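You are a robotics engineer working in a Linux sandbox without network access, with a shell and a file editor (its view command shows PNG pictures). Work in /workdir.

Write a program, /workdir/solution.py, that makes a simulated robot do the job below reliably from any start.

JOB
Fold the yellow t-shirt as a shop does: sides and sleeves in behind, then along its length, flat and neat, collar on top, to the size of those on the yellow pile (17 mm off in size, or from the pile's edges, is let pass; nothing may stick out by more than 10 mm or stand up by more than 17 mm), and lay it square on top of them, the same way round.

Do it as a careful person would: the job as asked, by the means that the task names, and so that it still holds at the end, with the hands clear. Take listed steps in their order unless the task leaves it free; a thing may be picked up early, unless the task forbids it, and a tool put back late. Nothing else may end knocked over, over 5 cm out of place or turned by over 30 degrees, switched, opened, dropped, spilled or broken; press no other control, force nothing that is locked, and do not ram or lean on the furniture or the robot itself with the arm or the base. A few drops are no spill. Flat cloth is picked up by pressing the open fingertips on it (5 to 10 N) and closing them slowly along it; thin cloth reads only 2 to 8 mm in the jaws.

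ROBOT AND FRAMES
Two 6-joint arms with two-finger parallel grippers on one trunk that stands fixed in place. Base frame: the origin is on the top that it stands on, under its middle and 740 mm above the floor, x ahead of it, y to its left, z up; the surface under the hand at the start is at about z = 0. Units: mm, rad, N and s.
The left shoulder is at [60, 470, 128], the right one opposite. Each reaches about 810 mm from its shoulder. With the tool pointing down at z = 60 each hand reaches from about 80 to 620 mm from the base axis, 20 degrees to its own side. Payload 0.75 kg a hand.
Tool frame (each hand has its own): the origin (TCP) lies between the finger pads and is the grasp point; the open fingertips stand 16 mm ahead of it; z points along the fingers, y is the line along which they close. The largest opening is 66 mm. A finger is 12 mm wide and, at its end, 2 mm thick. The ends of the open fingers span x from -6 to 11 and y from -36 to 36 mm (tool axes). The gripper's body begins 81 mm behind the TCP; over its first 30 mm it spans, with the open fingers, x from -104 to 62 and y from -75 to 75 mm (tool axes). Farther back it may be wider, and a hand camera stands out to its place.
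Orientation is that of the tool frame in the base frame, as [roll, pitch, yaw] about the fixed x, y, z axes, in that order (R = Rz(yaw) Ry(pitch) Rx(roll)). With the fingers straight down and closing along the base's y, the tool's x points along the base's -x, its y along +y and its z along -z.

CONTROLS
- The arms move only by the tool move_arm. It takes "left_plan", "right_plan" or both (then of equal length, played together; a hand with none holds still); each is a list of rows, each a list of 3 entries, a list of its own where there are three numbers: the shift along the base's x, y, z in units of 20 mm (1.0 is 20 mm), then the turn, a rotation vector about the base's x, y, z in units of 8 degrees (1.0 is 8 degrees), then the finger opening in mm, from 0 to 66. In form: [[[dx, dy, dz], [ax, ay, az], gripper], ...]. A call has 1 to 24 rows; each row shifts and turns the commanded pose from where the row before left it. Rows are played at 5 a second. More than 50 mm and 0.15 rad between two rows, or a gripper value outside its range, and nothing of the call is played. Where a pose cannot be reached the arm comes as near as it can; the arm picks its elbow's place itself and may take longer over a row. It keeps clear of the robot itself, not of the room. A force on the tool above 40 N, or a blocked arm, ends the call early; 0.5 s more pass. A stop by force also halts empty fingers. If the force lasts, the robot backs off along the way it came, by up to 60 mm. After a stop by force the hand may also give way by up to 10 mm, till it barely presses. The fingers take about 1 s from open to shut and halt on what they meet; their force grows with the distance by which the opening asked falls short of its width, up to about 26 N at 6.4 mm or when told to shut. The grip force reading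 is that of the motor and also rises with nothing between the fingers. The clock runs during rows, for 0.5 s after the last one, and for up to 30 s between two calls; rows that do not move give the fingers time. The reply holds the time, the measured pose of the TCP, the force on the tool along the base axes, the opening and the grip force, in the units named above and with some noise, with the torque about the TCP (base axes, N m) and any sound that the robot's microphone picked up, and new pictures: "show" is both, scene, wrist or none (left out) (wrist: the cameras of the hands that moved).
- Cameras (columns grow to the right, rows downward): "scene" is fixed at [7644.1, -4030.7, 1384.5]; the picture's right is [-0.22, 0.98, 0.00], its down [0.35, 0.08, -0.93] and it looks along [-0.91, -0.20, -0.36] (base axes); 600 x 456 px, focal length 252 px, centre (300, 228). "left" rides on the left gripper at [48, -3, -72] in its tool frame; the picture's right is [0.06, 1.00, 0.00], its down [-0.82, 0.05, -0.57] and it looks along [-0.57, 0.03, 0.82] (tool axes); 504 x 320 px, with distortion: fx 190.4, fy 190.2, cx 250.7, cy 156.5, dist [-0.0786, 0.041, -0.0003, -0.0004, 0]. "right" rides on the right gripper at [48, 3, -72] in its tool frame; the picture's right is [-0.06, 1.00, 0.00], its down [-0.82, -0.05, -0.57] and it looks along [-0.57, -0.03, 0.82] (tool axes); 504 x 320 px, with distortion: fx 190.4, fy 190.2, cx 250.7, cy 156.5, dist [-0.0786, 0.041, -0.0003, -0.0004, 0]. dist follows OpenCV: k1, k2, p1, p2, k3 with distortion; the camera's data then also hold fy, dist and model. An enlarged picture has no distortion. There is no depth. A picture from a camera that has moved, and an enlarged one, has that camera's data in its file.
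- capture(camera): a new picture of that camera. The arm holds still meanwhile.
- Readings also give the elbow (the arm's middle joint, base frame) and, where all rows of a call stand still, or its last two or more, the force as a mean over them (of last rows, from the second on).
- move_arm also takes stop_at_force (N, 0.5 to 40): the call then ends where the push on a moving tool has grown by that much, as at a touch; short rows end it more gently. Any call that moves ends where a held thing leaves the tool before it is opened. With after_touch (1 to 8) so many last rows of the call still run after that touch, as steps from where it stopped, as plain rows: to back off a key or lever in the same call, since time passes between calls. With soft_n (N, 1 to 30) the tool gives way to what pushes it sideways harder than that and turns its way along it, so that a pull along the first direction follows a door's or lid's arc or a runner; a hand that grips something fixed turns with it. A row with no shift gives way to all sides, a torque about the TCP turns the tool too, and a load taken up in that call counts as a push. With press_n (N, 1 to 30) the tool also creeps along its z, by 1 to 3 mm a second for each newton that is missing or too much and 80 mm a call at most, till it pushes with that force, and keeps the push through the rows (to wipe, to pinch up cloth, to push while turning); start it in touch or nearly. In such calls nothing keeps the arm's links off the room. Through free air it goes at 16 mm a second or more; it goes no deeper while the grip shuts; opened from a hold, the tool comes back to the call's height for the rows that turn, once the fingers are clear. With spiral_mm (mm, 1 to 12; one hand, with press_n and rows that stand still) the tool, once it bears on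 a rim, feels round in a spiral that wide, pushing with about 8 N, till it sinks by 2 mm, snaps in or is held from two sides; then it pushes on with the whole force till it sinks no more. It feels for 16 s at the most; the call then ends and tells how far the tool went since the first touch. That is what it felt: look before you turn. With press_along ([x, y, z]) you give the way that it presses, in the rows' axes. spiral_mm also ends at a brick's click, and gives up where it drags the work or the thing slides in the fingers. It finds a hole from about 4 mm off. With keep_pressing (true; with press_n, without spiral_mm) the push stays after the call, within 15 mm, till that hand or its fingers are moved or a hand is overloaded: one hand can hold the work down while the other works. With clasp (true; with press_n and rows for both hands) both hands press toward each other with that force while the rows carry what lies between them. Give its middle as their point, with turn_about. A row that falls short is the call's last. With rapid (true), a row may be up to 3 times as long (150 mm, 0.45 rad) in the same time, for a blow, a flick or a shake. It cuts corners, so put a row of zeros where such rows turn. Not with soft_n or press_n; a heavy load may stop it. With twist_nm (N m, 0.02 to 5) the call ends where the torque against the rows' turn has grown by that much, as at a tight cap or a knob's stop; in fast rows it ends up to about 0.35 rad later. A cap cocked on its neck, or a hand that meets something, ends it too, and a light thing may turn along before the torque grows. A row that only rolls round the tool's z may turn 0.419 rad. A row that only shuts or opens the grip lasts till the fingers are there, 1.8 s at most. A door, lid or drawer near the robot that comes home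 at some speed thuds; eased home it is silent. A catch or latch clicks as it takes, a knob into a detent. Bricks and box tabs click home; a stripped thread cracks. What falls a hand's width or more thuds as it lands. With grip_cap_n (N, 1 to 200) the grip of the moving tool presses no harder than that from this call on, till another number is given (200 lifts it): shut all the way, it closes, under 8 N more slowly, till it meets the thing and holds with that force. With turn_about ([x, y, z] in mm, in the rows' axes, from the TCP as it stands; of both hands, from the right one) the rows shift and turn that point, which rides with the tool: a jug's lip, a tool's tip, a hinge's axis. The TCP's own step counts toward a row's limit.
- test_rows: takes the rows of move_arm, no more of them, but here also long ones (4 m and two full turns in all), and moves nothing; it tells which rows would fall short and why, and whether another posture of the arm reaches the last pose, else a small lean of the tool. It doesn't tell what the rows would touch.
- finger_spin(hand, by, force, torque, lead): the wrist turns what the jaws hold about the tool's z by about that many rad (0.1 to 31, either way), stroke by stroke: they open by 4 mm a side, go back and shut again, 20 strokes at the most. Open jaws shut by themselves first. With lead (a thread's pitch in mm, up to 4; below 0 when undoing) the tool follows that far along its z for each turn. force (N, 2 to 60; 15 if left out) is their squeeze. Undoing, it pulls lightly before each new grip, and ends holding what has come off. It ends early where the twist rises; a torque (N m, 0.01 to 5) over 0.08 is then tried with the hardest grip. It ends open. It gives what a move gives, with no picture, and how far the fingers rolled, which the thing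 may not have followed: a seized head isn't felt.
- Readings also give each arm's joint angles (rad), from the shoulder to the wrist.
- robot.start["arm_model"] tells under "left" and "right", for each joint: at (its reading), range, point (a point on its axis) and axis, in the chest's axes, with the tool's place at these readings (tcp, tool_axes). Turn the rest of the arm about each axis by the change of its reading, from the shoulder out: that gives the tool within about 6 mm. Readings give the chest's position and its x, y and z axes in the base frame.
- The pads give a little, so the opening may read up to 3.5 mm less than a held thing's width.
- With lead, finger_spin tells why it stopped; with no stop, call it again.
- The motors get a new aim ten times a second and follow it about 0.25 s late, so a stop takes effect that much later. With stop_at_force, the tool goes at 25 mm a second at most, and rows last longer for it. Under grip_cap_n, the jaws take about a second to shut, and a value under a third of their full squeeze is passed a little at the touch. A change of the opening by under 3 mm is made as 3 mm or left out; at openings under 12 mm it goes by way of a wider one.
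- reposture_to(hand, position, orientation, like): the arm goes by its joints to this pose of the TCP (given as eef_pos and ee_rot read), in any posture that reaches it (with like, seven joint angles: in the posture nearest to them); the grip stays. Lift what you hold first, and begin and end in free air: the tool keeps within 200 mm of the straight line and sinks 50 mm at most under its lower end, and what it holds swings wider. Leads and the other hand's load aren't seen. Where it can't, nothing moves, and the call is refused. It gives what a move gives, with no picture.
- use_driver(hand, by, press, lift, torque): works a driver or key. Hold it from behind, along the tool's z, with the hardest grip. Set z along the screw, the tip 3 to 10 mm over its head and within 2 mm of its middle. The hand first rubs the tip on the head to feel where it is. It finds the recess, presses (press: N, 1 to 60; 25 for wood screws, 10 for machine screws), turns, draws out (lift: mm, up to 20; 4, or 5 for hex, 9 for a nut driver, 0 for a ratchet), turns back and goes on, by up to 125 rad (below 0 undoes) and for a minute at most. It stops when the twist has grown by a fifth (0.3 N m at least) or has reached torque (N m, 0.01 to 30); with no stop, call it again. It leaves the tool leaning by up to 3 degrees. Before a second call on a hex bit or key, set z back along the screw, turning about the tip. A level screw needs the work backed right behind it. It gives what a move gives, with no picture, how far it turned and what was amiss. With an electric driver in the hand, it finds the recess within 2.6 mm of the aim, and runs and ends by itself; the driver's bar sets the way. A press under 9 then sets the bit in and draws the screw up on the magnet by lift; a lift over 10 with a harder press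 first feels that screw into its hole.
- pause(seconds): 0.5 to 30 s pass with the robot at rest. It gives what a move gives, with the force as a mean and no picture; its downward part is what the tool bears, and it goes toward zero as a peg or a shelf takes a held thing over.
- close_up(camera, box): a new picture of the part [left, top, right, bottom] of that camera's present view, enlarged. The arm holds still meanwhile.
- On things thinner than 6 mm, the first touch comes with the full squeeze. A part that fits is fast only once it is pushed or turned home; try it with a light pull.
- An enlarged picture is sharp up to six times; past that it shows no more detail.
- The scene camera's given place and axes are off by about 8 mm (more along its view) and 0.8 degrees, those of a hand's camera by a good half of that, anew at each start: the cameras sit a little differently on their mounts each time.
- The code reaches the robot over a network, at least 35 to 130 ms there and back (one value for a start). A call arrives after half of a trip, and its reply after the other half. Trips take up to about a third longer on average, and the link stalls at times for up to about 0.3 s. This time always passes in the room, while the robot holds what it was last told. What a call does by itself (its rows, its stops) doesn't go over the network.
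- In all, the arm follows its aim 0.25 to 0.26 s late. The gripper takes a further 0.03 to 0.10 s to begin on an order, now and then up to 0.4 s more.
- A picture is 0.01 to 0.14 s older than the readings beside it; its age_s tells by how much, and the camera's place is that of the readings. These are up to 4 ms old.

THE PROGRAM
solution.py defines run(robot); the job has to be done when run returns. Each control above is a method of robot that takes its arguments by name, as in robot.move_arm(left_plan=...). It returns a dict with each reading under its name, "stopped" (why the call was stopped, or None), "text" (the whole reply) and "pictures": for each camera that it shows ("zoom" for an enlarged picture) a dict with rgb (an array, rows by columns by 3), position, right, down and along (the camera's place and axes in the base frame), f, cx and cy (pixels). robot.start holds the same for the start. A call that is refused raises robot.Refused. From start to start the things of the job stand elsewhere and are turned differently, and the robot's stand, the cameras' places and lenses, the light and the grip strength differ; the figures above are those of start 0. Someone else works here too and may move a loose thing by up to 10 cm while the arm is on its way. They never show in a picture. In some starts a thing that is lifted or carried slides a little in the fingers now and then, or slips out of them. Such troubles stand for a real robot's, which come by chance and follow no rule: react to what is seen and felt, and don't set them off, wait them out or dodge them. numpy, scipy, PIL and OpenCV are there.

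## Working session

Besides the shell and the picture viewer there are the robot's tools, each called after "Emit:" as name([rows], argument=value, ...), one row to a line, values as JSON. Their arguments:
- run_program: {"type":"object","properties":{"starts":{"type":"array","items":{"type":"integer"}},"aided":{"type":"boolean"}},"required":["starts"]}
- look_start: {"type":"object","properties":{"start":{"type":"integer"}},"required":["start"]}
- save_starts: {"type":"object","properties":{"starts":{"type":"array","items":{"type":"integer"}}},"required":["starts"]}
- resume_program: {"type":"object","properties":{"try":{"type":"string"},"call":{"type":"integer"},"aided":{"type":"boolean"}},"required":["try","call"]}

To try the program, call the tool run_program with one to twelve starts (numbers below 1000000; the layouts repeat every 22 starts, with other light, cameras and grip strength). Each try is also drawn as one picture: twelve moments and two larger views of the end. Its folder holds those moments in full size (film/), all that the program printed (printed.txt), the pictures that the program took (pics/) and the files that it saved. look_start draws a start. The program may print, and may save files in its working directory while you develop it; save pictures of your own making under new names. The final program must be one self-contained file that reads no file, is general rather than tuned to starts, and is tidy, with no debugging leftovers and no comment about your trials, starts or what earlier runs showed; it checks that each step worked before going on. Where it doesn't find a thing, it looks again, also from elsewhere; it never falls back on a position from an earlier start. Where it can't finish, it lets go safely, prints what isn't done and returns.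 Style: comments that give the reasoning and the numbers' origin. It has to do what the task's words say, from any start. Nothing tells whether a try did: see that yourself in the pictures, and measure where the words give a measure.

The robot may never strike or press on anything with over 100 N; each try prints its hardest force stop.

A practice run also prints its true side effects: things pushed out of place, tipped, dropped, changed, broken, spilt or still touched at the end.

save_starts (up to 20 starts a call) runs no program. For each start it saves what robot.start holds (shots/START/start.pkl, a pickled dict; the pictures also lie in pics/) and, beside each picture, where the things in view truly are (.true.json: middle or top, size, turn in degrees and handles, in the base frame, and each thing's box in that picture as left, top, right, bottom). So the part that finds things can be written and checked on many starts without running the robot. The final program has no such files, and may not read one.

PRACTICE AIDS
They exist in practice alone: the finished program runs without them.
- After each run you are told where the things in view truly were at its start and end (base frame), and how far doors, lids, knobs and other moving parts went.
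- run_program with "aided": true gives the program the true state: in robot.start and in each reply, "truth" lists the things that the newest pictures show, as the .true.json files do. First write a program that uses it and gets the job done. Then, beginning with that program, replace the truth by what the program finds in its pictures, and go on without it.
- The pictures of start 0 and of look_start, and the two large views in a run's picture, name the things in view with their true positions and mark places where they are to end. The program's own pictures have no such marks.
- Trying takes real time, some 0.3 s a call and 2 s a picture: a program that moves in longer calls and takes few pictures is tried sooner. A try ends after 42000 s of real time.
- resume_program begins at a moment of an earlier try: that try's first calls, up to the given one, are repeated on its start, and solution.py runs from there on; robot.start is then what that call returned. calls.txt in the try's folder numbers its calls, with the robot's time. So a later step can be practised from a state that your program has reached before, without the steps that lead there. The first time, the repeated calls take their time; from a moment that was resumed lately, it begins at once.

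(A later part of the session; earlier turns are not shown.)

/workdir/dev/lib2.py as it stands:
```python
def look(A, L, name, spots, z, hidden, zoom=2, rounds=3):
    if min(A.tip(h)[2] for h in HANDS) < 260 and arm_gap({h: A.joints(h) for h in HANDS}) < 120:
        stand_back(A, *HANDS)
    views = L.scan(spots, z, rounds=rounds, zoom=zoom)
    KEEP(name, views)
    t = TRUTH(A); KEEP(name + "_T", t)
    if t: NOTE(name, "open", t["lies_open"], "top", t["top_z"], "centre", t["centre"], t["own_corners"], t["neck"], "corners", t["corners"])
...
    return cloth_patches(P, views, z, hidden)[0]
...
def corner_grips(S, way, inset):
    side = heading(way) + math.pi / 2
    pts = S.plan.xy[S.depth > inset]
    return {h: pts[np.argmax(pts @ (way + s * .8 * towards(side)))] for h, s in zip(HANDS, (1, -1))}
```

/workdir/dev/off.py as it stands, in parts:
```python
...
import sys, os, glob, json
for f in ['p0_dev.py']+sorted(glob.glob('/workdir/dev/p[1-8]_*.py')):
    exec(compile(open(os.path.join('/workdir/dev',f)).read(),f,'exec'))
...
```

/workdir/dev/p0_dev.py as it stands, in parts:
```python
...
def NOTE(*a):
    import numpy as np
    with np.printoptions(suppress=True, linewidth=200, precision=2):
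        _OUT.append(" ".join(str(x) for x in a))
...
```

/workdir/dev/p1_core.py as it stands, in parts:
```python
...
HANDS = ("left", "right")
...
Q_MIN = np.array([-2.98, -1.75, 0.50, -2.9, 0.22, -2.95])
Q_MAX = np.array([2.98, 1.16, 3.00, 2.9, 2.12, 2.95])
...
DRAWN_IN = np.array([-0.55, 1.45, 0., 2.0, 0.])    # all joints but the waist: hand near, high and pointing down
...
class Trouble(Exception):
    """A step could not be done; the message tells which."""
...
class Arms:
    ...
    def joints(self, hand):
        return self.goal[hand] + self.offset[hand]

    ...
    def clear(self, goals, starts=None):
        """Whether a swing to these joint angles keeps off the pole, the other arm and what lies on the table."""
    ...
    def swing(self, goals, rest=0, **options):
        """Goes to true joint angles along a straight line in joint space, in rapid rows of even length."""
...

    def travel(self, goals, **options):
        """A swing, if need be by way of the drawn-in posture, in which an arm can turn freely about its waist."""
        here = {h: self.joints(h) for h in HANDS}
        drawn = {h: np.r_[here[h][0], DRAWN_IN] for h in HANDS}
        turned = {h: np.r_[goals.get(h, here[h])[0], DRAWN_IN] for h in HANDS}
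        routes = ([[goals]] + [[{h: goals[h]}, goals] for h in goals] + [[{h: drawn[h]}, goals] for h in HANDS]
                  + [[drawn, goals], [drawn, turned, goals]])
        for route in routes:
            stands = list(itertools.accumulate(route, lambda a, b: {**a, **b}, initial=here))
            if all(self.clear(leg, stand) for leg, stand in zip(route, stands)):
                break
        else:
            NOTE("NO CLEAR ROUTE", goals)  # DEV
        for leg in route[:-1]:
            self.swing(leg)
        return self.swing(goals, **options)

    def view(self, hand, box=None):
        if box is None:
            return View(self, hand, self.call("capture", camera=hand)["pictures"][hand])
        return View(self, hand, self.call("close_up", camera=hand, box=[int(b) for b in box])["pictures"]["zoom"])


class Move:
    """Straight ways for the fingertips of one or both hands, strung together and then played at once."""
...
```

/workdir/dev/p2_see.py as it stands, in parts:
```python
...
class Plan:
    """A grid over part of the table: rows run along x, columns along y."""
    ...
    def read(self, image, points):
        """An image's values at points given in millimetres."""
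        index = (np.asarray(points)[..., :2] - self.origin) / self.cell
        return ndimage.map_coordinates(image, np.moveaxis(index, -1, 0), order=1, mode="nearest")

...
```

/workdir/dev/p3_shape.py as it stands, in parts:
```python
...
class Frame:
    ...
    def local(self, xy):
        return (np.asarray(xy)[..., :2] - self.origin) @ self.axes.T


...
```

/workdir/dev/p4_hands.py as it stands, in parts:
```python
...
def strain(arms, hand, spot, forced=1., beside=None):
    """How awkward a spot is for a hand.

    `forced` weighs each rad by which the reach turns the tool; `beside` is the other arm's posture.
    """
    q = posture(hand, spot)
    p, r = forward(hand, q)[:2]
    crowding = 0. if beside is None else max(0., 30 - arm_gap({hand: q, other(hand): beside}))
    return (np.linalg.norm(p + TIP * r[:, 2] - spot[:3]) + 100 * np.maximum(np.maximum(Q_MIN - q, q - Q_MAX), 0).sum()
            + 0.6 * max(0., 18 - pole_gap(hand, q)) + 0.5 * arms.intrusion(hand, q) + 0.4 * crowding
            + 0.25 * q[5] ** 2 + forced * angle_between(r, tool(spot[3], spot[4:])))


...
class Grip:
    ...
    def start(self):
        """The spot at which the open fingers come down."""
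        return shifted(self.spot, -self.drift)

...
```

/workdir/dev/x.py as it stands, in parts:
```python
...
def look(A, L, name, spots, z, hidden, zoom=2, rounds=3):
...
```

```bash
    KEEP(name, views)
    t = TRUTH(A); KEEP(name + "_T", t)
    if t: NOTE(name, "open", t["lies_open"], "top", t["top_z"], "centre", t["centre"], t["own_corners"], t["neck"], "corners", t["corners"])
    P = Plan((spots.max(0) + spots.min(0)) / 2, np.ptp(spots, axis=0) / 2 + 70, 1.5)
    return cloth_patches(P, views, z, hidden)[0]
def area(F, u, v):
    return F.world(np.stack(np.meshgrid(np.linspace(*u, 11), np.linspace(*v, 9)), -1).reshape(-1, 2))
def corner_grips(S, way, inset):
    side = heading(way) + math.pi / 2
    pts = S.plan.xy[S.depth > inset]
    return {h: pts[np.argmax(pts @ (way + s * .8 * towards(side)))] for h, s in zip(HANDS, (1, -1))}
E
cat > e10.py <<'E'
SIDE = [dict(bite=12, bend=4, to=rad(12), stroke=22, hem=(365, 450, .4)), dict(bite=19, bend=4, to=rad(12), stroke=30, hem=(365, 450, .4)),
        dict(bite=15, bend=4, to=rad(12), stroke=26, hem=(340, 360, 0))]
def run(robot):
    A = Arms(robot); v = VARIANT(robot)
    try:
        NOTE(v, survey(A)); L = Lookouts(A)
        pile = Frame((229, -265), rad(-28))
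        box = [np.array([[*pile.world((a * 125, b * 105)), z] for a in (-1, 1) for b in (-1, 1) for z in (0, 66)])]
        A.skyline = lambda p: np.where((np.abs(pile.local(p)) < (135, 115)).all(1), 90, np.where(p[:, 0] > 700, 280, 12))
        spots = {"left": make_spot((108, 108), 4, rad(-70), rad(12) * towards(rad(-75))), "right": make_spot((290, 58), 4, rad(70), rad(12) * towards(rad(66)))}
        stand_off(A, spots); pinch(A, spots, 30, height=56, force=6)
        NOTE("lay1", hang_and_lay(A, np.array([165, 150.]), rad(80), -towards(rad(-10)), 318, 340, drag=30))
        let_go(A, HANDS, 40)
        S = look(A, L, "one", area(Frame((320, 130), 0), (-190, 190), (-200, 200)), 5, box)
        way = towards(rad(-13)); F = Frame((148, 135), rad(-12))
        for k in range(2):
            g = corner_grips(S, way, 17)
            spots = {h: landing(A, h, g[h], 2, heading(way))[0] for h in HANDS}
            stand_off(A, spots); pinch(A, spots, 28, force=7)
            NOTE("lay2", g, hang_and_lay(A, np.array([542, 55.]), rad(77), way, np.linalg.norm(g["left"] - g["right"]) + 5, 400, shake=False, drag=20))
            let_go(A, HANDS, 40, dict.fromkeys(HANDS, way * 15))
            S = look(A, L, f"two{k}", np.vstack([area(F, (-10, 440), (-160, 160)), area(F, (40, 180), (-225, 225))[::3]]), 5, box)
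            yoke, miss = S.fit_yoke(); NOTE("yoke", yoke.origin, math.degrees(yoke.angle), miss)
            if miss < 2.2: break
        else: return
        F = middle_line(S, yoke); st = SIDE[v % 3]; half = 87
        needs = [(-1, st["hem"]), (1, st["hem"]), (-1, (25, 190, -.2)), (1, (25, 190, -.2))]
        def report(name):
            sp = reaches(S, F) - 92; NOTE(name, F.origin, round(math.degrees(F.angle), 1), "\n", sp[0, ::3].round(), "\n", sp[1, ::3].round()); return sp
        for k in range(5):
            report("spare")
            done = turn_in(A, S, F, needs, half, st)
            needs = [n for n in needs if n not in done]
            S = look(A, L, f"side{k}", np.vstack([area(F, (-10, 440), (-125, 125))] + [area(F, (40, 180), (-225, 225))[::3]] * bool(needs)), 7, box)
            if not needs:
                sp = reaches(S, F) - 92
                for sign, side in zip((1, -1), sp):
                    for zone in ((25, 190, -.2), (365, 450, .4)):
                        if side[(STATIONS > zone[0]) & (STATIONS < zone[1])].max() > 32: needs.append((sign, zone))
                if not needs: break
        for k in range(2):
            sp = report("spare")
            i, j = np.unravel_index(sp.argmax(), sp.shape)
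            if sp.max() < 5: break
            u = np.clip(STATIONS[sp[i] > sp.max() - 3].mean(), 55, 395)
            smooth_in(A, F, 1 - 2 * i, u, 92 + sp[i][np.abs(STATIONS - u) < 25].mean(), half, 1 if v % 2 else 4)
            S = look(A, L, f"smooth{k}", area(F, (-10, 440), (-110, 110)), 7, box)
        report("final spare"); F = strip_line(S, F); report("strip")
        kind = v // 3; by_hem = kind < 2; collar_hold = kind in (0, 3)
        for k in range(2):
            ok = fold_up(A, S, F, 221, int(by_hem), dict(bite=16, arc=.55, stroke=28) if by_hem else dict(bite=28, arc=(.5, .7, .9)[v % 3], stroke=36))
            S = look(A, L, "half", area(F, (-10, 440) if not ok else (-10, 235) if by_hem else (205, 455), (-110, 110)), 12 if ok else 7, box)
            if ok: break
        F = strip_line(S, F, np.arange(45., 200, 10) + (0 if by_hem else 195))
        uv = F.local(S.points); lo, hi = np.percentile(uv, [.1, 99.9], axis=0); NOTE("packet", lo, hi, hi - lo)
        end = int(collar_hold != by_hem)
        bite = (30, 38, 46)[v % 3] if collar_hold else (18, 24, 32)[v % 3]
        G = pair_of_grips(A, S, F, end, bite, 5)
        NOTE("carry", {h: (F.local(g.spot), g.spot[3:], g.cost) for h, g in G.items()})
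        take(A, G, 6 if collar_hold else 14, 50)
        held = {h: F.local(g.spot) for h, g in G.items()}
        mid = np.array([(lo[0] + hi[0]) / 2, 0]); flip = -1 if by_hem else 1
        goal = {h: pile.world((p - mid) * (flip, 1)) for h, p in held.items()}
        hang = abs(np.mean([p[0] for p in held.values()]) - (lo[0] if end else hi[0])) + 8
        draw = pile.axes[0] * (1 if collar_hold else -1); turn = wrap(pile.angle - F.angle)
        m = Move(A, HANDS); worst = 0
        def go(points, z, share, step=42):
            spots, c = both_aloft(A, points, z, {h: g.spot[3] + share * turn for h, g in G.items()}); m.to(spots, step)
            NOTE("   way", z, round(c, 1), {h: s for h, s in spots.items()})
        for a, z in ((5, 45), (.3 * hang, .78 * hang), (.85 * hang, 62 + hang + 25)):
            go({h: g.spot[:2] + g.inward * a for h, g in G.items()}, z, 0)
        go({h: p - draw * (hang + 10) for h, p in goal.items()}, 62 + hang + 25, 1, 36)
        m.play()
        KEEP("hang", [A.view("right"), A.view("left")]); NOTE("hang", TRUTH(A), [A.width(h) for h in HANDS])
        m = Move(A, HANDS)
        for a, z in ((hang + 2, hang - 5), (.62 * hang, .68 * hang), (35, 50), (0, 20)):
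            go({h: p - draw * a for h, p in goal.items()}, 62 + z, 1, 30)
        m.play()
        let_go(A, HANDS, bite + 10, dict.fromkeys(HANDS, draw * (bite + 8)) if by_hem else None)
        stand_back(A, *HANDS)
        def final(name):
            try: S = look(A, L, name, area(pile, (-130, 130), (-110, 110)), 75, ()); uv = pile.local(S.points); NOTE("on pile", np.percentile(uv, [.2, 99.8], axis=0))
            except IndexError: pass
            t = TRUTH(A); NOTE(name, "local", pile.local(np.array(t.get("corners", [[0, 0]]))), "neck", pile.local(np.array(t.get("neck", [0, 0]))), "centre", pile.local(np.array(t["centre"])))
            views = []
            A.travel({"right": np.r_[.4, DRAWN_IN], "left": posture("left", make_spot((330, -30), 170, rad(-100), rad(50) * towards(rad(-105))))})
            views.append(A.view("left"))
            A.travel({"left": np.r_[-.4, DRAWN_IN], "right": posture("right", make_spot((330, -430), 170, rad(100), rad(42) * towards(rad(115))))})
            views.append(A.view("right")); KEEP(name + "_oblique", views)
        final("pile")
        h = "right"
        if v % 2:
            g = Grip(A, h, pile.world((-112, 0)), pile.axes[0], 24, 66)
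            stand_off(A, {h: g.start()}); pinch(A, {h: g.start()}, g.opening, {h: g.drift}, 50, 3)
            Move(A, [h]).to({h: shifted(g.spot, z=14)}, 12).to({h: shifted(g.spot, -pile.axes[0] * 30, 14)}, 10).play()
            let_go(A, [h], 34)
        else:
            spot = landing(A, h, pile.world((0, -30)), 70, pile.angle)[0]
            stand_off(A, {h: spot}); Move(A, [h]).to({h: shifted(spot, z=40)}, 24).play(learn=1)
            Move(A, [h]).to({h: spot}, 14).to({h: shifted(spot, -pile.axes[1] * 20)}, 7).to().to({h: shifted(spot, -pile.axes[1] * 20, 100)}).play()
        final("nudged")
    finally:
        DUMP()
E
cat k13.py lib2.py e10.py > x.py; for s in 13 79 145 255; do python3 fk.py x.py $s; grep -E "TIGHT|NO CLEAR|edge|carry|half" /tmp/dry/log.txt | cut -c1-250; done; grep -A12 "^carry" /tmp/dry/log.txt | cut -c1-200;  grep "  way" /tmp/dry/log.txt
```

```text
FAKE unreachable left [-1.12  1.33  0.57 -2.82  0.56 -3.03] [ 370.62 -249.02   86.49] call 295
FAKE unreachable left [-1.12  1.37  0.49 -2.81  0.54 -3.03] [ 373.66 -250.82   85.71] call 295
FAKE unreachable left [-1.11  1.37  0.47 -2.79  0.51 -3.05] [ 381.76 -249.87   87.56] call 295
FAKE unreachable left [-1.11  1.37  0.47 -2.79  0.52 -3.05] [ 382.95 -248.54   91.12] call 295
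FAKE unreachable left [-1.1   1.38  0.47 -2.83  0.57 -3.02] [ 383.62 -245.44   92.68] call 295
FAKE unreachable left [-1.1   1.33  0.47 -2.82  0.55 -3.02] [ 386.23 -245.96  128.32] call 295
FAKE unreachable left [-1.1   1.32  0.47 -2.79  0.51 -3.05] [ 389.22 -247.29  130.37] call 295
FAKE unreachable left [-1.1   1.39  0.47 -2.87  0.62 -2.98] [ 387.35 -239.9    97.87] call 295
FAKE unreachable left [-1.09  1.32  0.47 -2.78  0.51 -3.05] [ 392.76 -245.76  133.76] call 295
FAKE unreachable left [-1.09  1.38  0.47 -2.85  0.6  -3.  ] [ 391.68 -240.11  101.25] call 295
FAKE unreachable left [-1.09  1.4   0.47 -2.9   0.68 -2.94] [ 390.73 -234.03  103.31] call 295
FAKE unreachable left [-1.09  1.25  0.47 -2.71  0.43 -3.12] [ 397.62 -246.47  169.83] call 295
FAKE unreachable left [-1.09  1.21  0.47 -2.74  0.45 -3.1 ] [ 395.35 -243.6   203.44] call 295
sim time 271.4
  edge right -1.0 74
  edge left -2.0 74
  edge right 0.0 74
TIGHT arms 301 pole 104 intrusion 6 joints 0.27
  edge left -3.0 74
  edge left -2.0 74
  edge left -2.0 74
  edge right -1.0 74
TIGHT arms 303 pole 101 intrusion 6 joints 0.27
half {'right': (array([401.95, -68.  ]), array([1.24, 0.13, 0.71]), np.float64(0.9389878658868281)), 'left': (array([398.99,  68.  ]), array([ 4.65, -0.13, -0.34]), np.float64(0.4474390354939995))}
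  edge right -3.0 74
  edge left -5.0 74
half open 0.24 top 68.0 centre [195.0, 89.0, 24.0] [[177.0, 113.0, 1.0], [174.0, 88.0, 1.0], [235.0, 52.0, 1.0], [114.0, 73.0, 7.0]] [251.0, 112.0, 10.0] corners [[156.0, 204.0, 27.0], [76.0, 139.0, 12.0], [214.0, -17.0, 11.0], [309.0, 60.0, 1.0]]
carry {'right': (array([ 46.74, -68.  ]), array([1.49, 0.14, 0.48]), np.float64(0.011897963533332685)), 'left': (array([35.89, 68.  ]), array([-1.65,  0.06, -0.5 ]), np.float64(0.49169764382206815))}
  edge right -7.0 74
  edge left -3.0 74
TIGHT arms 72 pole 24 intrusion 7 joints -0.02
TIGHT arms 100 pole 174 intrusion 112 joints -0.38
FAKE unreachable left [-1.1   1.06  0.2  -1.73  0.12 -0.64] [ 389.53 -220.01  380.58] call 290
FAKE unreachable left [-1.1   1.13  0.2  -2.8   0.27  0.48] [ 387.02 -218.83  372.15] call 290
FAKE unreachable left [-1.1   1.14  0.2  -2.72  0.24  0.4 ] [ 387.84 -224.39  358.52] call 293
FAKE unreachable left [-1.1   1.15  0.2  -2.63  0.22  0.29] [ 387.92 -229.08  346.38] call 293
FAKE unreachable left [-1.1   1.09  0.2  -2.2   0.17 -0.18] [ 378.88 -225.48  375.09] call 293
FAKE unreachable left [-1.1   1.07  0.2  -1.64  0.18 -0.78] [ 371.86 -230.34  369.1 ] call 293
FAKE unreachable left [-1.11  1.15  0.22 -2.21  0.24 -0.23] [ 370.2  -242.08  326.98] call 293
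FAKE unreachable left [-1.11  1.14  0.23 -2.05  0.25 -0.42] [ 364.25 -246.23  319.45] call 293
sim time 276.8
  edge right -2.0 74
  edge left -2.0 74
  edge right -1.0 74
TIGHT arms 304 pole 99 intrusion 6 joints 0.27
  edge left -4.0 74
  edge left -1.0 74
  edge left -2.0 74
  edge right -1.0 74
TIGHT arms 303 pole 101 intrusion 6 joints 0.27
half {'right': (array([401.87, -68.  ]), array([1.24, 0.13, 0.71]), np.float64(0.9392259436379501)), 'left': (array([398.89,  68.  ]), array([ 4.65, -0.13, -0.34]), np.float64(0.4479329848736829))}
  edge right -3.0 74
  edge left -5.0 74
half open 0.24 top 68.0 centre [195.0, 89.0, 24.0] [[177.0, 113.0, 1.0], [174.0, 88.0, 1.0], [235.0, 52.0, 1.0], [114.0, 73.0, 7.0]] [251.0, 112.0, 10.0] corners [[156.0, 204.0, 27.0], [76.0, 139.0, 12.0], [214.0, -17.0, 11.0], [309.0, 60.0, 1.0]]
carry {'right': (array([299.52, -68.  ]), array([ 1.48, -0.07,  0.36]), np.float64(0.2075994354587743)), 'left': (array([287.29,  68.  ]), array([ 1.48, -0.15, -0.51]), np.float64(0.6640764696816045))}
  edge right None 74
  edge left None 74
TIGHT arms 69 pole 42 intrusion 0 joints -0.30
TIGHT arms 77 pole 80 intrusion 0 joints -0.30
sim time 274.20000000000005
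  edge right -2.0 74
  edge left -2.0 74
  edge right -1.0 74
TIGHT arms 304 pole 99 intrusion 6 joints 0.27
  edge left -4.0 74
  edge left -1.0 74
  edge left -2.0 74
  edge right -1.0 74
TIGHT arms 303 pole 101 intrusion 6 joints 0.27
half {'right': (array([ 44.57, -68.  ]), array([1.51, 0.14, 0.48]), np.float64(0.014738077201212021)), 'left': (array([34.11, 68.  ]), array([-1.64,  0.07, -0.49]), np.float64(0.44546009723939023))}
  edge right -5.0 74
  edge left -1.0 74
half open 0.24 top 68.0 centre [195.0, 89.0, 24.0] [[177.0, 113.0, 1.0], [174.0, 88.0, 1.0], [235.0, 52.0, 1.0], [114.0, 73.0, 7.0]] [251.0, 112.0, 10.0] corners [[156.0, 204.0, 27.0], [76.0, 139.0, 12.0], [214.0, -17.0, 11.0], [309.0, 60.0, 1.0]]
carry {'right': (array([153.44, -68.  ]), array([1.46, 0.16, 0.47]), np.float64(0.06922624188298275)), 'left': (array([138.53,  68.  ]), array([ 1.46,  0.05, -0.53]), np.float64(0.5125940211768091))}
  edge right None 74
  edge left None 74
TIGHT arms 84 pole 164 intrusion 0 joints -0.30
TIGHT arms 96 pole 44 intrusion 0 joints -0.30
NO CLEAR ROUTE {'left': array([-1.31, -0.55,  1.45,  0.  ,  2.  ,  0.  ]), 'right': array([ 1.56, -0.55,  1.45,  0.  ,  2.  ,  0.  ])}
sim time 275.8
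  edge right -2.0 74
  edge left -1.0 74
  edge right -1.0 74
TIGHT arms 279 pole 98 intrusion 6 joints 0.44
  edge left -7.0 74
  edge left -1.0 74
  edge left -2.0 74
  edge right -1.0 74
TIGHT arms 298 pole 100 intrusion 6 joints 0.28
half {'right': (array([ 44.67, -68.  ]), array([1.51, 0.14, 0.48]), np.float64(0.01483643937965683)), 'left': (array([33.98, 68.  ]), array([-1.64,  0.07, -0.49]), np.float64(0.4481046237487726))}
  edge right -5.0 74
  edge left -2.0 74
half open 0.24 top 68.0 centre [195.0, 89.0, 24.0] [[177.0, 113.0, 1.0], [174.0, 88.0, 1.0], [235.0, 52.0, 1.0], [114.0, 73.0, 7.0]] [251.0, 112.0, 10.0] corners [[156.0, 204.0, 27.0], [76.0, 139.0, 12.0], [214.0, -17.0, 11.0], [309.0, 60.0, 1.0]]
carry {'right': (array([374., -68.]), array([1.2 , 0.08, 0.49]), np.float64(0.5468350446820913)), 'left': (array([367.08,  68.  ]), array([ 4.61, -0.16, -0.47]), np.float64(0.5130437160784032))}
  edge right -3.0 74
  edge left -4.0 74
carry {'right': (array([374., -68.]), array([1.2 , 0.08, 0.49]), np.float64(0.5468350446820913)), 'left': (array([367.08,  68.  ]), array([ 4.61, -0.16, -0.47]), np.float64(0.5130437160784032))}
#292 t=228.6 wall=16 rapid |l n=12 [571.8 197.5  94.9] e=[1. 6. 2.] w=66.0 Fz=0 |r n=12 [536.3 -55.6  85.3] e=[ 2. -7. -5.] w=66.0 Fz=0
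  edge right -3.0 74
  edge left -4.0 74
#295 t=230.2 wall=16  |l n=5 [561.1 147.   57.4] e=[0. 2. 2.] w=62.0 Fz=0 |r n=5 [548.8  -1.4  50.7] e=[-1. -3. -4.] w=62.0 Fz=0
#298 t=233.8 wall=16  |l n=15 [532.3 148.4  10.6] e=[ 1. -0. 17.] w=4 Fz=0 |r n=15 [527.3  15.1  19.5] e=[ 4.  2. 28.] w=4 Fz=0
pinched {'right': ([527.3, 15.1, 19.5], 4), 'left': ([532.3, 148.4, 10.6], 4)}
   way 45 0.5 {'right': array([517.69,  13.3 ,  45.  ,   1.2 ,   0.03,   0.47]), 'left': array([526.28, 149.16,  45.  ,   4.61,  -0.03,  -0.47])}
   way 210.08150514547046 0.4 {'right': array([442.32,  21.37, 210.08,   1.2 ,   0.03,   0.47]), 'left': array([450.91, 157.23, 210.08,   4.61,  -0.03,  -0.47])}
   way 356.3352630070134 0.2 {'right': array([295.03,  37.14, 356.34,   1.2 ,   0.26,   0.6 ]), 'left': array([303.62, 173.  , 356.34,   4.61,  -0.03,  -0.47])}
   way 356.3352630070134 0.6 {'left': array([ 107.12, -123.18,  356.34,    4.22,   -0.43,   -0.55]), 'right': array([  48.5 , -246.04,  356.34,    0.82,    0.2 ,    0.42])}
#299 t=239.0 wall=16  |l n=23 [ 103.2 -121.5  349.2] e=[-4.  1. -7.] w=4 Fz=0 |r n=23 [  50.8 -249.5  357.9] e=[ 2. -3.  2.] w=4 Fz=0
hang {'name': 'yellow t-shirt', 'centre': [195.0, 89.0, 24.0], 'corners': [[156.0, 204.0, 27.0], [76.0, 139.0, 12.0], [214.0, -17.0, 11.0], [309.0, 60.0, 1.0]], 'top_z': 68.0, 'own_corners': [[177.0, 
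   way 45 0.5 {'right': array([517.69,  13.3 ,  45.  ,   1.2 ,   0.03,   0.47]), 'left': array([526.28, 149.16,  45.  ,   4.61,  -0.03,  -0.47])}
   way 210.08150514547046 0.4 {'right': array([442.32,  21.37, 210.08,   1.2 ,   0.03,   0.47]), 'left': array([450.91, 157.23, 210.08,   4.61,  -0.03,  -0.47])}
   way 356.3352630070134 0.2 {'right': array([295.03,  37.14, 356.34,   1.2 ,   0.26,   0.6 ]), 'left': array([303.62, 173.  , 356.34,   4.61,  -0.03,  -0.47])}
   way 356.3352630070134 0.6 {'left': array([ 107.12, -123.18,  356.34,    4.22,   -0.43,   -0.55]), 'right': array([  48.5 , -246.04,  356.34,    0.82,    0.2 ,    0.42])}
   way 326.3352630070134 0.4 {'left': array([ 114.18, -126.94,  326.34,    4.22,   -0.33,   -0.65]), 'right': array([  55.56, -249.8 ,  326.34,    0.82,    0.2 ,    0.42])}
   way 245.1479788447691 0.5 {'left': array([ 206.32, -175.92,  245.15,    4.22,   -0.07,   -0.65]), 'right': array([ 147.69, -298.78,  245.15,    0.82,    0.2 ,    0.42])}
   way 112 0.9 {'left': array([ 322.85, -237.89,  112.  ,    4.22,    0.03,   -0.55]), 'right': array([ 264.23, -360.75,  112.  ,    0.82,    0.2 ,    0.42])}
   way 82 1.3 {'left': array([ 353.76, -254.32,   82.  ,    4.22,    0.03,   -0.55]), 'right': array([ 295.13, -377.18,   82.  ,    0.82,    0.2 ,    0.16])}
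```

```bash
cd /workdir/dev; python3 - <<'E'
s=open('p4_hands.py').read()
s=s.replace("+ 0.25 * q[5] ** 2 + forced","+ 0.3 * q[5] ** 2 + 4 * max(0., abs(q[5]) - 1.8) + forced")
open('p4_hands.py','w').write(s)
s=open('p0_dev.py').read()
s+='''def FAKE(arms, frame, u0, u1, v):
    if hasattr(arms.robot, "tex"):
        P = Plan((300, 0), np.array([500, 500]), 2.); m = np.full(P.shape + (3,), 200.); l = frame.local(P.xy)
        m[(l[..., 0] > u0) & (l[..., 0] < u1) & (np.abs(l[..., 1]) < v)] = (230, 190, 70); arms.robot.tex = (P, m)
'''
open('p0_dev.py','w').write(s)
s=open('e10.py').read()
s=s.replace("""            if not needs:
                sp =""","""            if not needs:
                FAKE(A, F, 0, 430, 99)
                sp =""")
s=s.replace("""            S = look(A, L, "half",""","""            FAKE(A, F, 0 if by_hem else 220, 220 if by_hem else 440, 93)
            S = look(A, L, "half",""")
open('e10.py','w').write(s)
s=open('p1_core.py').read()
a=s.index("    def travel("); b=s.index("    def view(")
print(s[a:b])
s=s[:a]+'''    def travel(self, goals, **options):
        """A swing, if need be by way of other postures; drawn in, an arm can turn freely about its waist."""
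        here = {h: self.joints(h) for h in HANDS}
        drawn = {h: np.r_[here[h][0], DRAWN_IN] for h in HANDS}
        turned = {h: np.r_[goals.get(h, here[h])[0], DRAWN_IN] for h in HANDS}
        dice = np.random.default_rng(0)

        def detour(start):
            return {h: np.clip((start[h] + goals.get(h, drawn[h]) + drawn[h]) / 3 + dice.normal(0, 0.3, 6), Q_MIN, Q_MAX)
                    for h in HANDS}

        routes = itertools.chain(
            [[goals]], [[{h: goals[h]}, goals] for h in goals], [[{h: drawn[h]}, goals] for h in HANDS],
            [[drawn, goals], [drawn, turned, goals]], ([detour(here), goals] for _ in range(150)))
        for route in routes:
            stands = list(itertools.accumulate(route, lambda a, b: {**a, **b}, initial=here))
            if all(self.clear(leg, stand) for leg, stand in zip(route, stands)):
                for leg in route[:-1]:
                    self.swing(leg)
                return self.swing(goals, **options)
        NOTE("NO CLEAR ROUTE", here, goals)  # DEV
        raise Trouble("the arms have no clear way")

'''+s[b:]
open('p1_core.py','w').write(s)
E
cat k13.py lib2.py e10.py > x.py; for s in 13 79 145 255; do python3 fk.py x.py $s 2>&1 | tail -5; grep -E "TIGHT|NO CLEAR|^carry|smooth |   way" /tmp/dry/log.txt | cut -c1-250; done
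```

```text
    def travel(self, goals, **options):
        """A swing, if need be by way of the drawn-in posture, in which an arm can turn freely about its waist."""
        here = {h: self.joints(h) for h in HANDS}
        drawn = {h: np.r_[here[h][0], DRAWN_IN] for h in HANDS}
        turned = {h: np.r_[goals.get(h, here[h])[0], DRAWN_IN] for h in HANDS}
        routes = ([[goals]] + [[{h: goals[h]}, goals] for h in goals] + [[{h: drawn[h]}, goals] for h in HANDS]
                  + [[drawn, goals], [drawn, turned, goals]])
        for route in routes:
            stands = list(itertools.accumulate(route, lambda a, b: {**a, **b}, initial=here))
            if all(self.clear(leg, stand) for leg, stand in zip(route, stands)):
                break
        else:
            NOTE("NO CLEAR ROUTE", goals)  # DEV
        for leg in route[:-1]:
            self.swing(leg)
        return self.swing(goals, **options)


/workdir/dev/p2_see.py:24: RuntimeWarning: overflow encountered in multiply
  return np.where(mask, inner - .5, .5 - outer) * self.cell
sim time 264.7999999999998
TIGHT arms 301 pole 104 intrusion 6 joints 0.27
  smooth right -1 225.0 100 31
  smooth right -1 289.8 100 30
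carry {'right': (array([ 33.26, -68.  ]), array([1.44, 0.17, 0.47]), np.float64(0.002417441651754393)), 'left': (array([32.63, 68.  ]), array([ 1.44,  0.04, -0.53]), np.float64(0.6406992751017812))}
TIGHT arms 75 pole 8 intrusion 0 joints 0.24
TIGHT arms 75 pole 8 intrusion 0 joints 0.05
   way 45 0.6 {'right': array([181.49,  51.37,  45.  ,   1.44,   0.06,   0.46]), 'left': array([199.36, 186.19,  45.  ,   1.44,  -0.06,  -0.73])}
   way 151.82392630804299 1.0 {'right': array([234.44,  44.5 , 151.82,   1.44,   0.06,   0.46]), 'left': array([252.31, 179.32, 151.82,   1.44,  -0.06,  -0.73])}
   way 281.64605936928587 1.4 {'right': array([340.6 ,  30.72, 281.65,   1.44,   0.06,   0.46]), 'left': array([358.48, 165.54, 281.65,   1.44,  -0.06,  -0.73])}
   way 281.64605936928587 2.3 {'left': array([ 150.12, -146.05,  281.65,    0.73,   -0.48,   -0.87]), 'right': array([  86.6 , -266.3 ,  281.65,    1.08,    0.22,    0.41])}
   way 251.64605936928587 2.2 {'left': array([ 157.19, -149.8 ,  251.65,    0.73,   -0.48,   -0.87]), 'right': array([  93.67, -270.06,  251.65,    1.08,    0.22,    0.41])}
   way 194.3593203711144 1.9 {'left': array([ 224.26, -185.47,  194.36,    0.73,   -0.35,   -0.64]), 'right': array([ 160.74, -305.72,  194.36,    1.08,    0.22,    0.41])}
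   way 112 1.5 {'left': array([ 299.91, -225.69,  112.  ,    1.08,   -0.35,   -0.64]), 'right': array([ 236.39, -345.94,  112.  ,    1.08,    0.35,    0.19])}
   way 82 1.5 {'left': array([ 330.82, -242.12,   82.  ,    1.08,   -0.22,   -0.41]), 'right': array([ 267.29, -362.38,   82.  ,    1.08,    0.35,    0.19])}
TIGHT arms 99 pole 181 intrusion 20 joints 0.04
/workdir/dev/p2_see.py:24: RuntimeWarning: overflow encountered in multiply
  return np.where(mask, inner - .5, .5 - outer) * self.cell
sim time 272.5999999999999
TIGHT arms 304 pole 99 intrusion 6 joints 0.27
  smooth right -1 225.0 100 31
  smooth right -1 310.0 100 30
carry {'right': (array([197.88, -68.  ]), array([ 1.44, -0.06,  0.36]), np.float64(0.18063089743127653)), 'left': (array([198.04,  68.  ]), array([ 1.44, -0.17, -0.51]), np.float64(0.6986233344969179))}
   way 45 0.6 {'right': array([343.82,  30.58,  45.  ,   1.44,   0.06,   0.47]), 'left': array([361.26, 165.46,  45.  ,   1.44,   0.07,  -0.69])}
   way 163.43897014409728 1.0 {'right': array([286.43,  37.93, 163.44,   1.44,   0.06,   0.47]), 'left': array([303.86, 172.81, 163.44,   1.44,  -0.06,  -0.73])}
   way 296.53714121038115 1.8 {'right': array([172.12,  52.57, 296.54,   1.44,   0.06,   0.47]), 'left': array([189.55, 187.45, 296.54,   1.09,  -0.19,  -0.69])}
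   way 296.53714121038115 5.3 {'left': array([ 371.5 , -263.76,  296.54,    1.08,    0.01,   -0.55]), 'right': array([ 307.8 , -383.91,  296.54,    1.08,    0.22,    0.41])}
TIGHT arms 67 pole 36 intrusion 0 joints -0.04
   way 266.53714121038115 1.4 {'left': array([ 364.44, -260.  ,  266.54,    1.08,   -0.09,   -0.64]), 'right': array([ 300.73, -380.16,  266.54,    1.08,    0.22,    0.41])}
   way 204.48525602305918 1.6 {'left': array([ 292.37, -221.68,  204.49,    1.08,   -0.35,   -0.64]), 'right': array([ 228.66, -341.84,  204.49,    1.08,    0.22,    0.41])}
   way 112 1.5 {'left': array([ 208.57, -177.12,  112.  ,    1.08,   -0.22,   -0.94]), 'right': array([ 144.86, -297.28,  112.  ,    1.08,    0.22,    0.41])}
   way 82 1.3 {'left': array([ 177.66, -160.69,   82.  ,    1.08,   -0.22,   -0.94]), 'right': array([ 113.96, -280.85,   82.  ,    1.08,    0.22,    0.41])}
sim time 266.7999999999999
TIGHT arms 304 pole 99 intrusion 6 joints 0.27
  smooth right -1 225.0 100 30
  smooth right -1 310.0 100 31
TIGHT arms 75 pole 6 intrusion 0 joints 0.17
TIGHT arms 75 pole 6 intrusion 0 joints 0.04
carry {'right': (array([238.41, -68.  ]), array([1.44, 0.17, 0.47]), np.float64(0.13194637113467514)), 'left': (array([239.42,  68.  ]), array([ 1.44,  0.04, -0.53]), np.float64(0.6322545321050508))}
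   way 45 0.6 {'right': array([386.7 ,  24.33,  45.  ,   1.44,   0.06,   0.46]), 'left': array([404.38, 159.17,  45.  ,   1.44,   0.07,  -0.69])}
   way 161.911782620056 1.0 {'right': array([443.49,  16.88, 161.91,   1.44,   0.06,   0.46]), 'left': array([461.17, 151.73, 161.91,   1.44,   0.07,  -0.69])}
   way 294.57920848725126 1.4 {'right': array([556.69,   2.05, 294.58,   1.44,   0.29,   0.6 ]), 'left': array([574.37, 136.89, 294.58,   1.44,   0.07,  -0.69])}
   way 294.57920848725126 6.2 {'left': array([ 372.55, -264.31,  294.58,    1.08,    0.01,   -0.28]), 'right': array([ 308.69, -384.39,  294.58,    1.08,    0.22,    0.41])}
TIGHT arms 82 pole 163 intrusion 0 joints -0.03
   way 264.57920848725126 1.4 {'left': array([ 365.48, -260.55,  264.58,    1.08,   -0.09,   -0.64]), 'right': array([ 301.63, -380.63,  264.58,    1.08,    0.22,    0.41])}
   way 203.15386177133087 1.6 {'left': array([ 294.07, -222.58,  203.15,    1.08,   -0.35,   -0.64]), 'right': array([ 230.22, -342.66,  203.15,    1.08,    0.22,    0.41])}
   way 112 1.5 {'left': array([ 211.34, -178.59,  112.  ,    1.08,   -0.22,   -0.94]), 'right': array([ 147.49, -298.67,  112.  ,    1.08,    0.22,    0.41])}
   way 82 1.3 {'left': array([ 180.44, -162.16,   82.  ,    1.08,   -0.22,   -0.94]), 'right': array([ 116.58, -282.24,   82.  ,    1.08,    0.22,    0.41])}
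sim time 270.4
TIGHT arms 267 pole 116 intrusion 11 joints 0.44
  smooth right -1 225.0 100 31
  smooth right -1 310.0 100 31
TIGHT arms 75 pole 7 intrusion 0 joints 0.17
TIGHT arms 75 pole 7 intrusion 0 joints 0.04
carry {'right': (array([389.46, -68.  ]), array([1.16, 0.1 , 0.49]), np.float64(0.5264342055586348)), 'left': (array([390.43,  68.  ]), array([ 4.57, -0.17, -0.47]), np.float64(0.5794808735093105))}
   way 45 0.6 {'right': array([530.47,   4.33,  45.  ,   1.16,   0.06,   0.46]), 'left': array([548.99, 139.07,  45.  ,   4.57,  -0.06,  -0.46])}
   way 141.00421744749647 0.5 {'right': array([481.75,  11.41, 141.  ,   1.16,   0.06,   0.46]), 'left': array([500.26, 146.14, 141.  ,   4.57,  -0.06,  -0.46])}
   way 267.77463775320064 0.4 {'right': array([383.36,  25.69, 267.77,   1.16,   0.06,   0.46]), 'left': array([401.87, 160.42, 267.77,   4.57,  -0.06,  -0.46])}
   way 267.77463775320064 0.3 {'left': array([ 148.28, -145.06,  267.77,    4.22,   -0.09,   -0.64]), 'right': array([  85.34, -265.63,  267.77,    0.82,    0.22,    0.42])}
   way 237.7746377532006 0.3 {'left': array([ 155.34, -148.82,  237.77,    4.22,    0.01,   -0.55]), 'right': array([  92.4 , -269.39,  237.77,    0.82,    0.22,    0.42])}
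   way 184.9267536721764 0.4 {'left': array([ 217.76, -182.01,  184.93,    4.22,   -0.09,   -0.64]), 'right': array([ 154.82, -302.57,  184.93,    0.82,    0.22,    0.42])}
   way 112 0.8 {'left': array([ 285.82, -218.2 ,  112.  ,    4.22,    0.01,   -0.55]), 'right': array([ 222.88, -338.76,  112.  ,    0.82,    0.22,    0.42])}
   way 82 0.9 {'left': array([ 316.72, -234.63,   82.  ,    4.22,    0.01,   -0.55]), 'right': array([ 253.78, -355.19,   82.  ,    0.82,    0.35,    0.19])}
```

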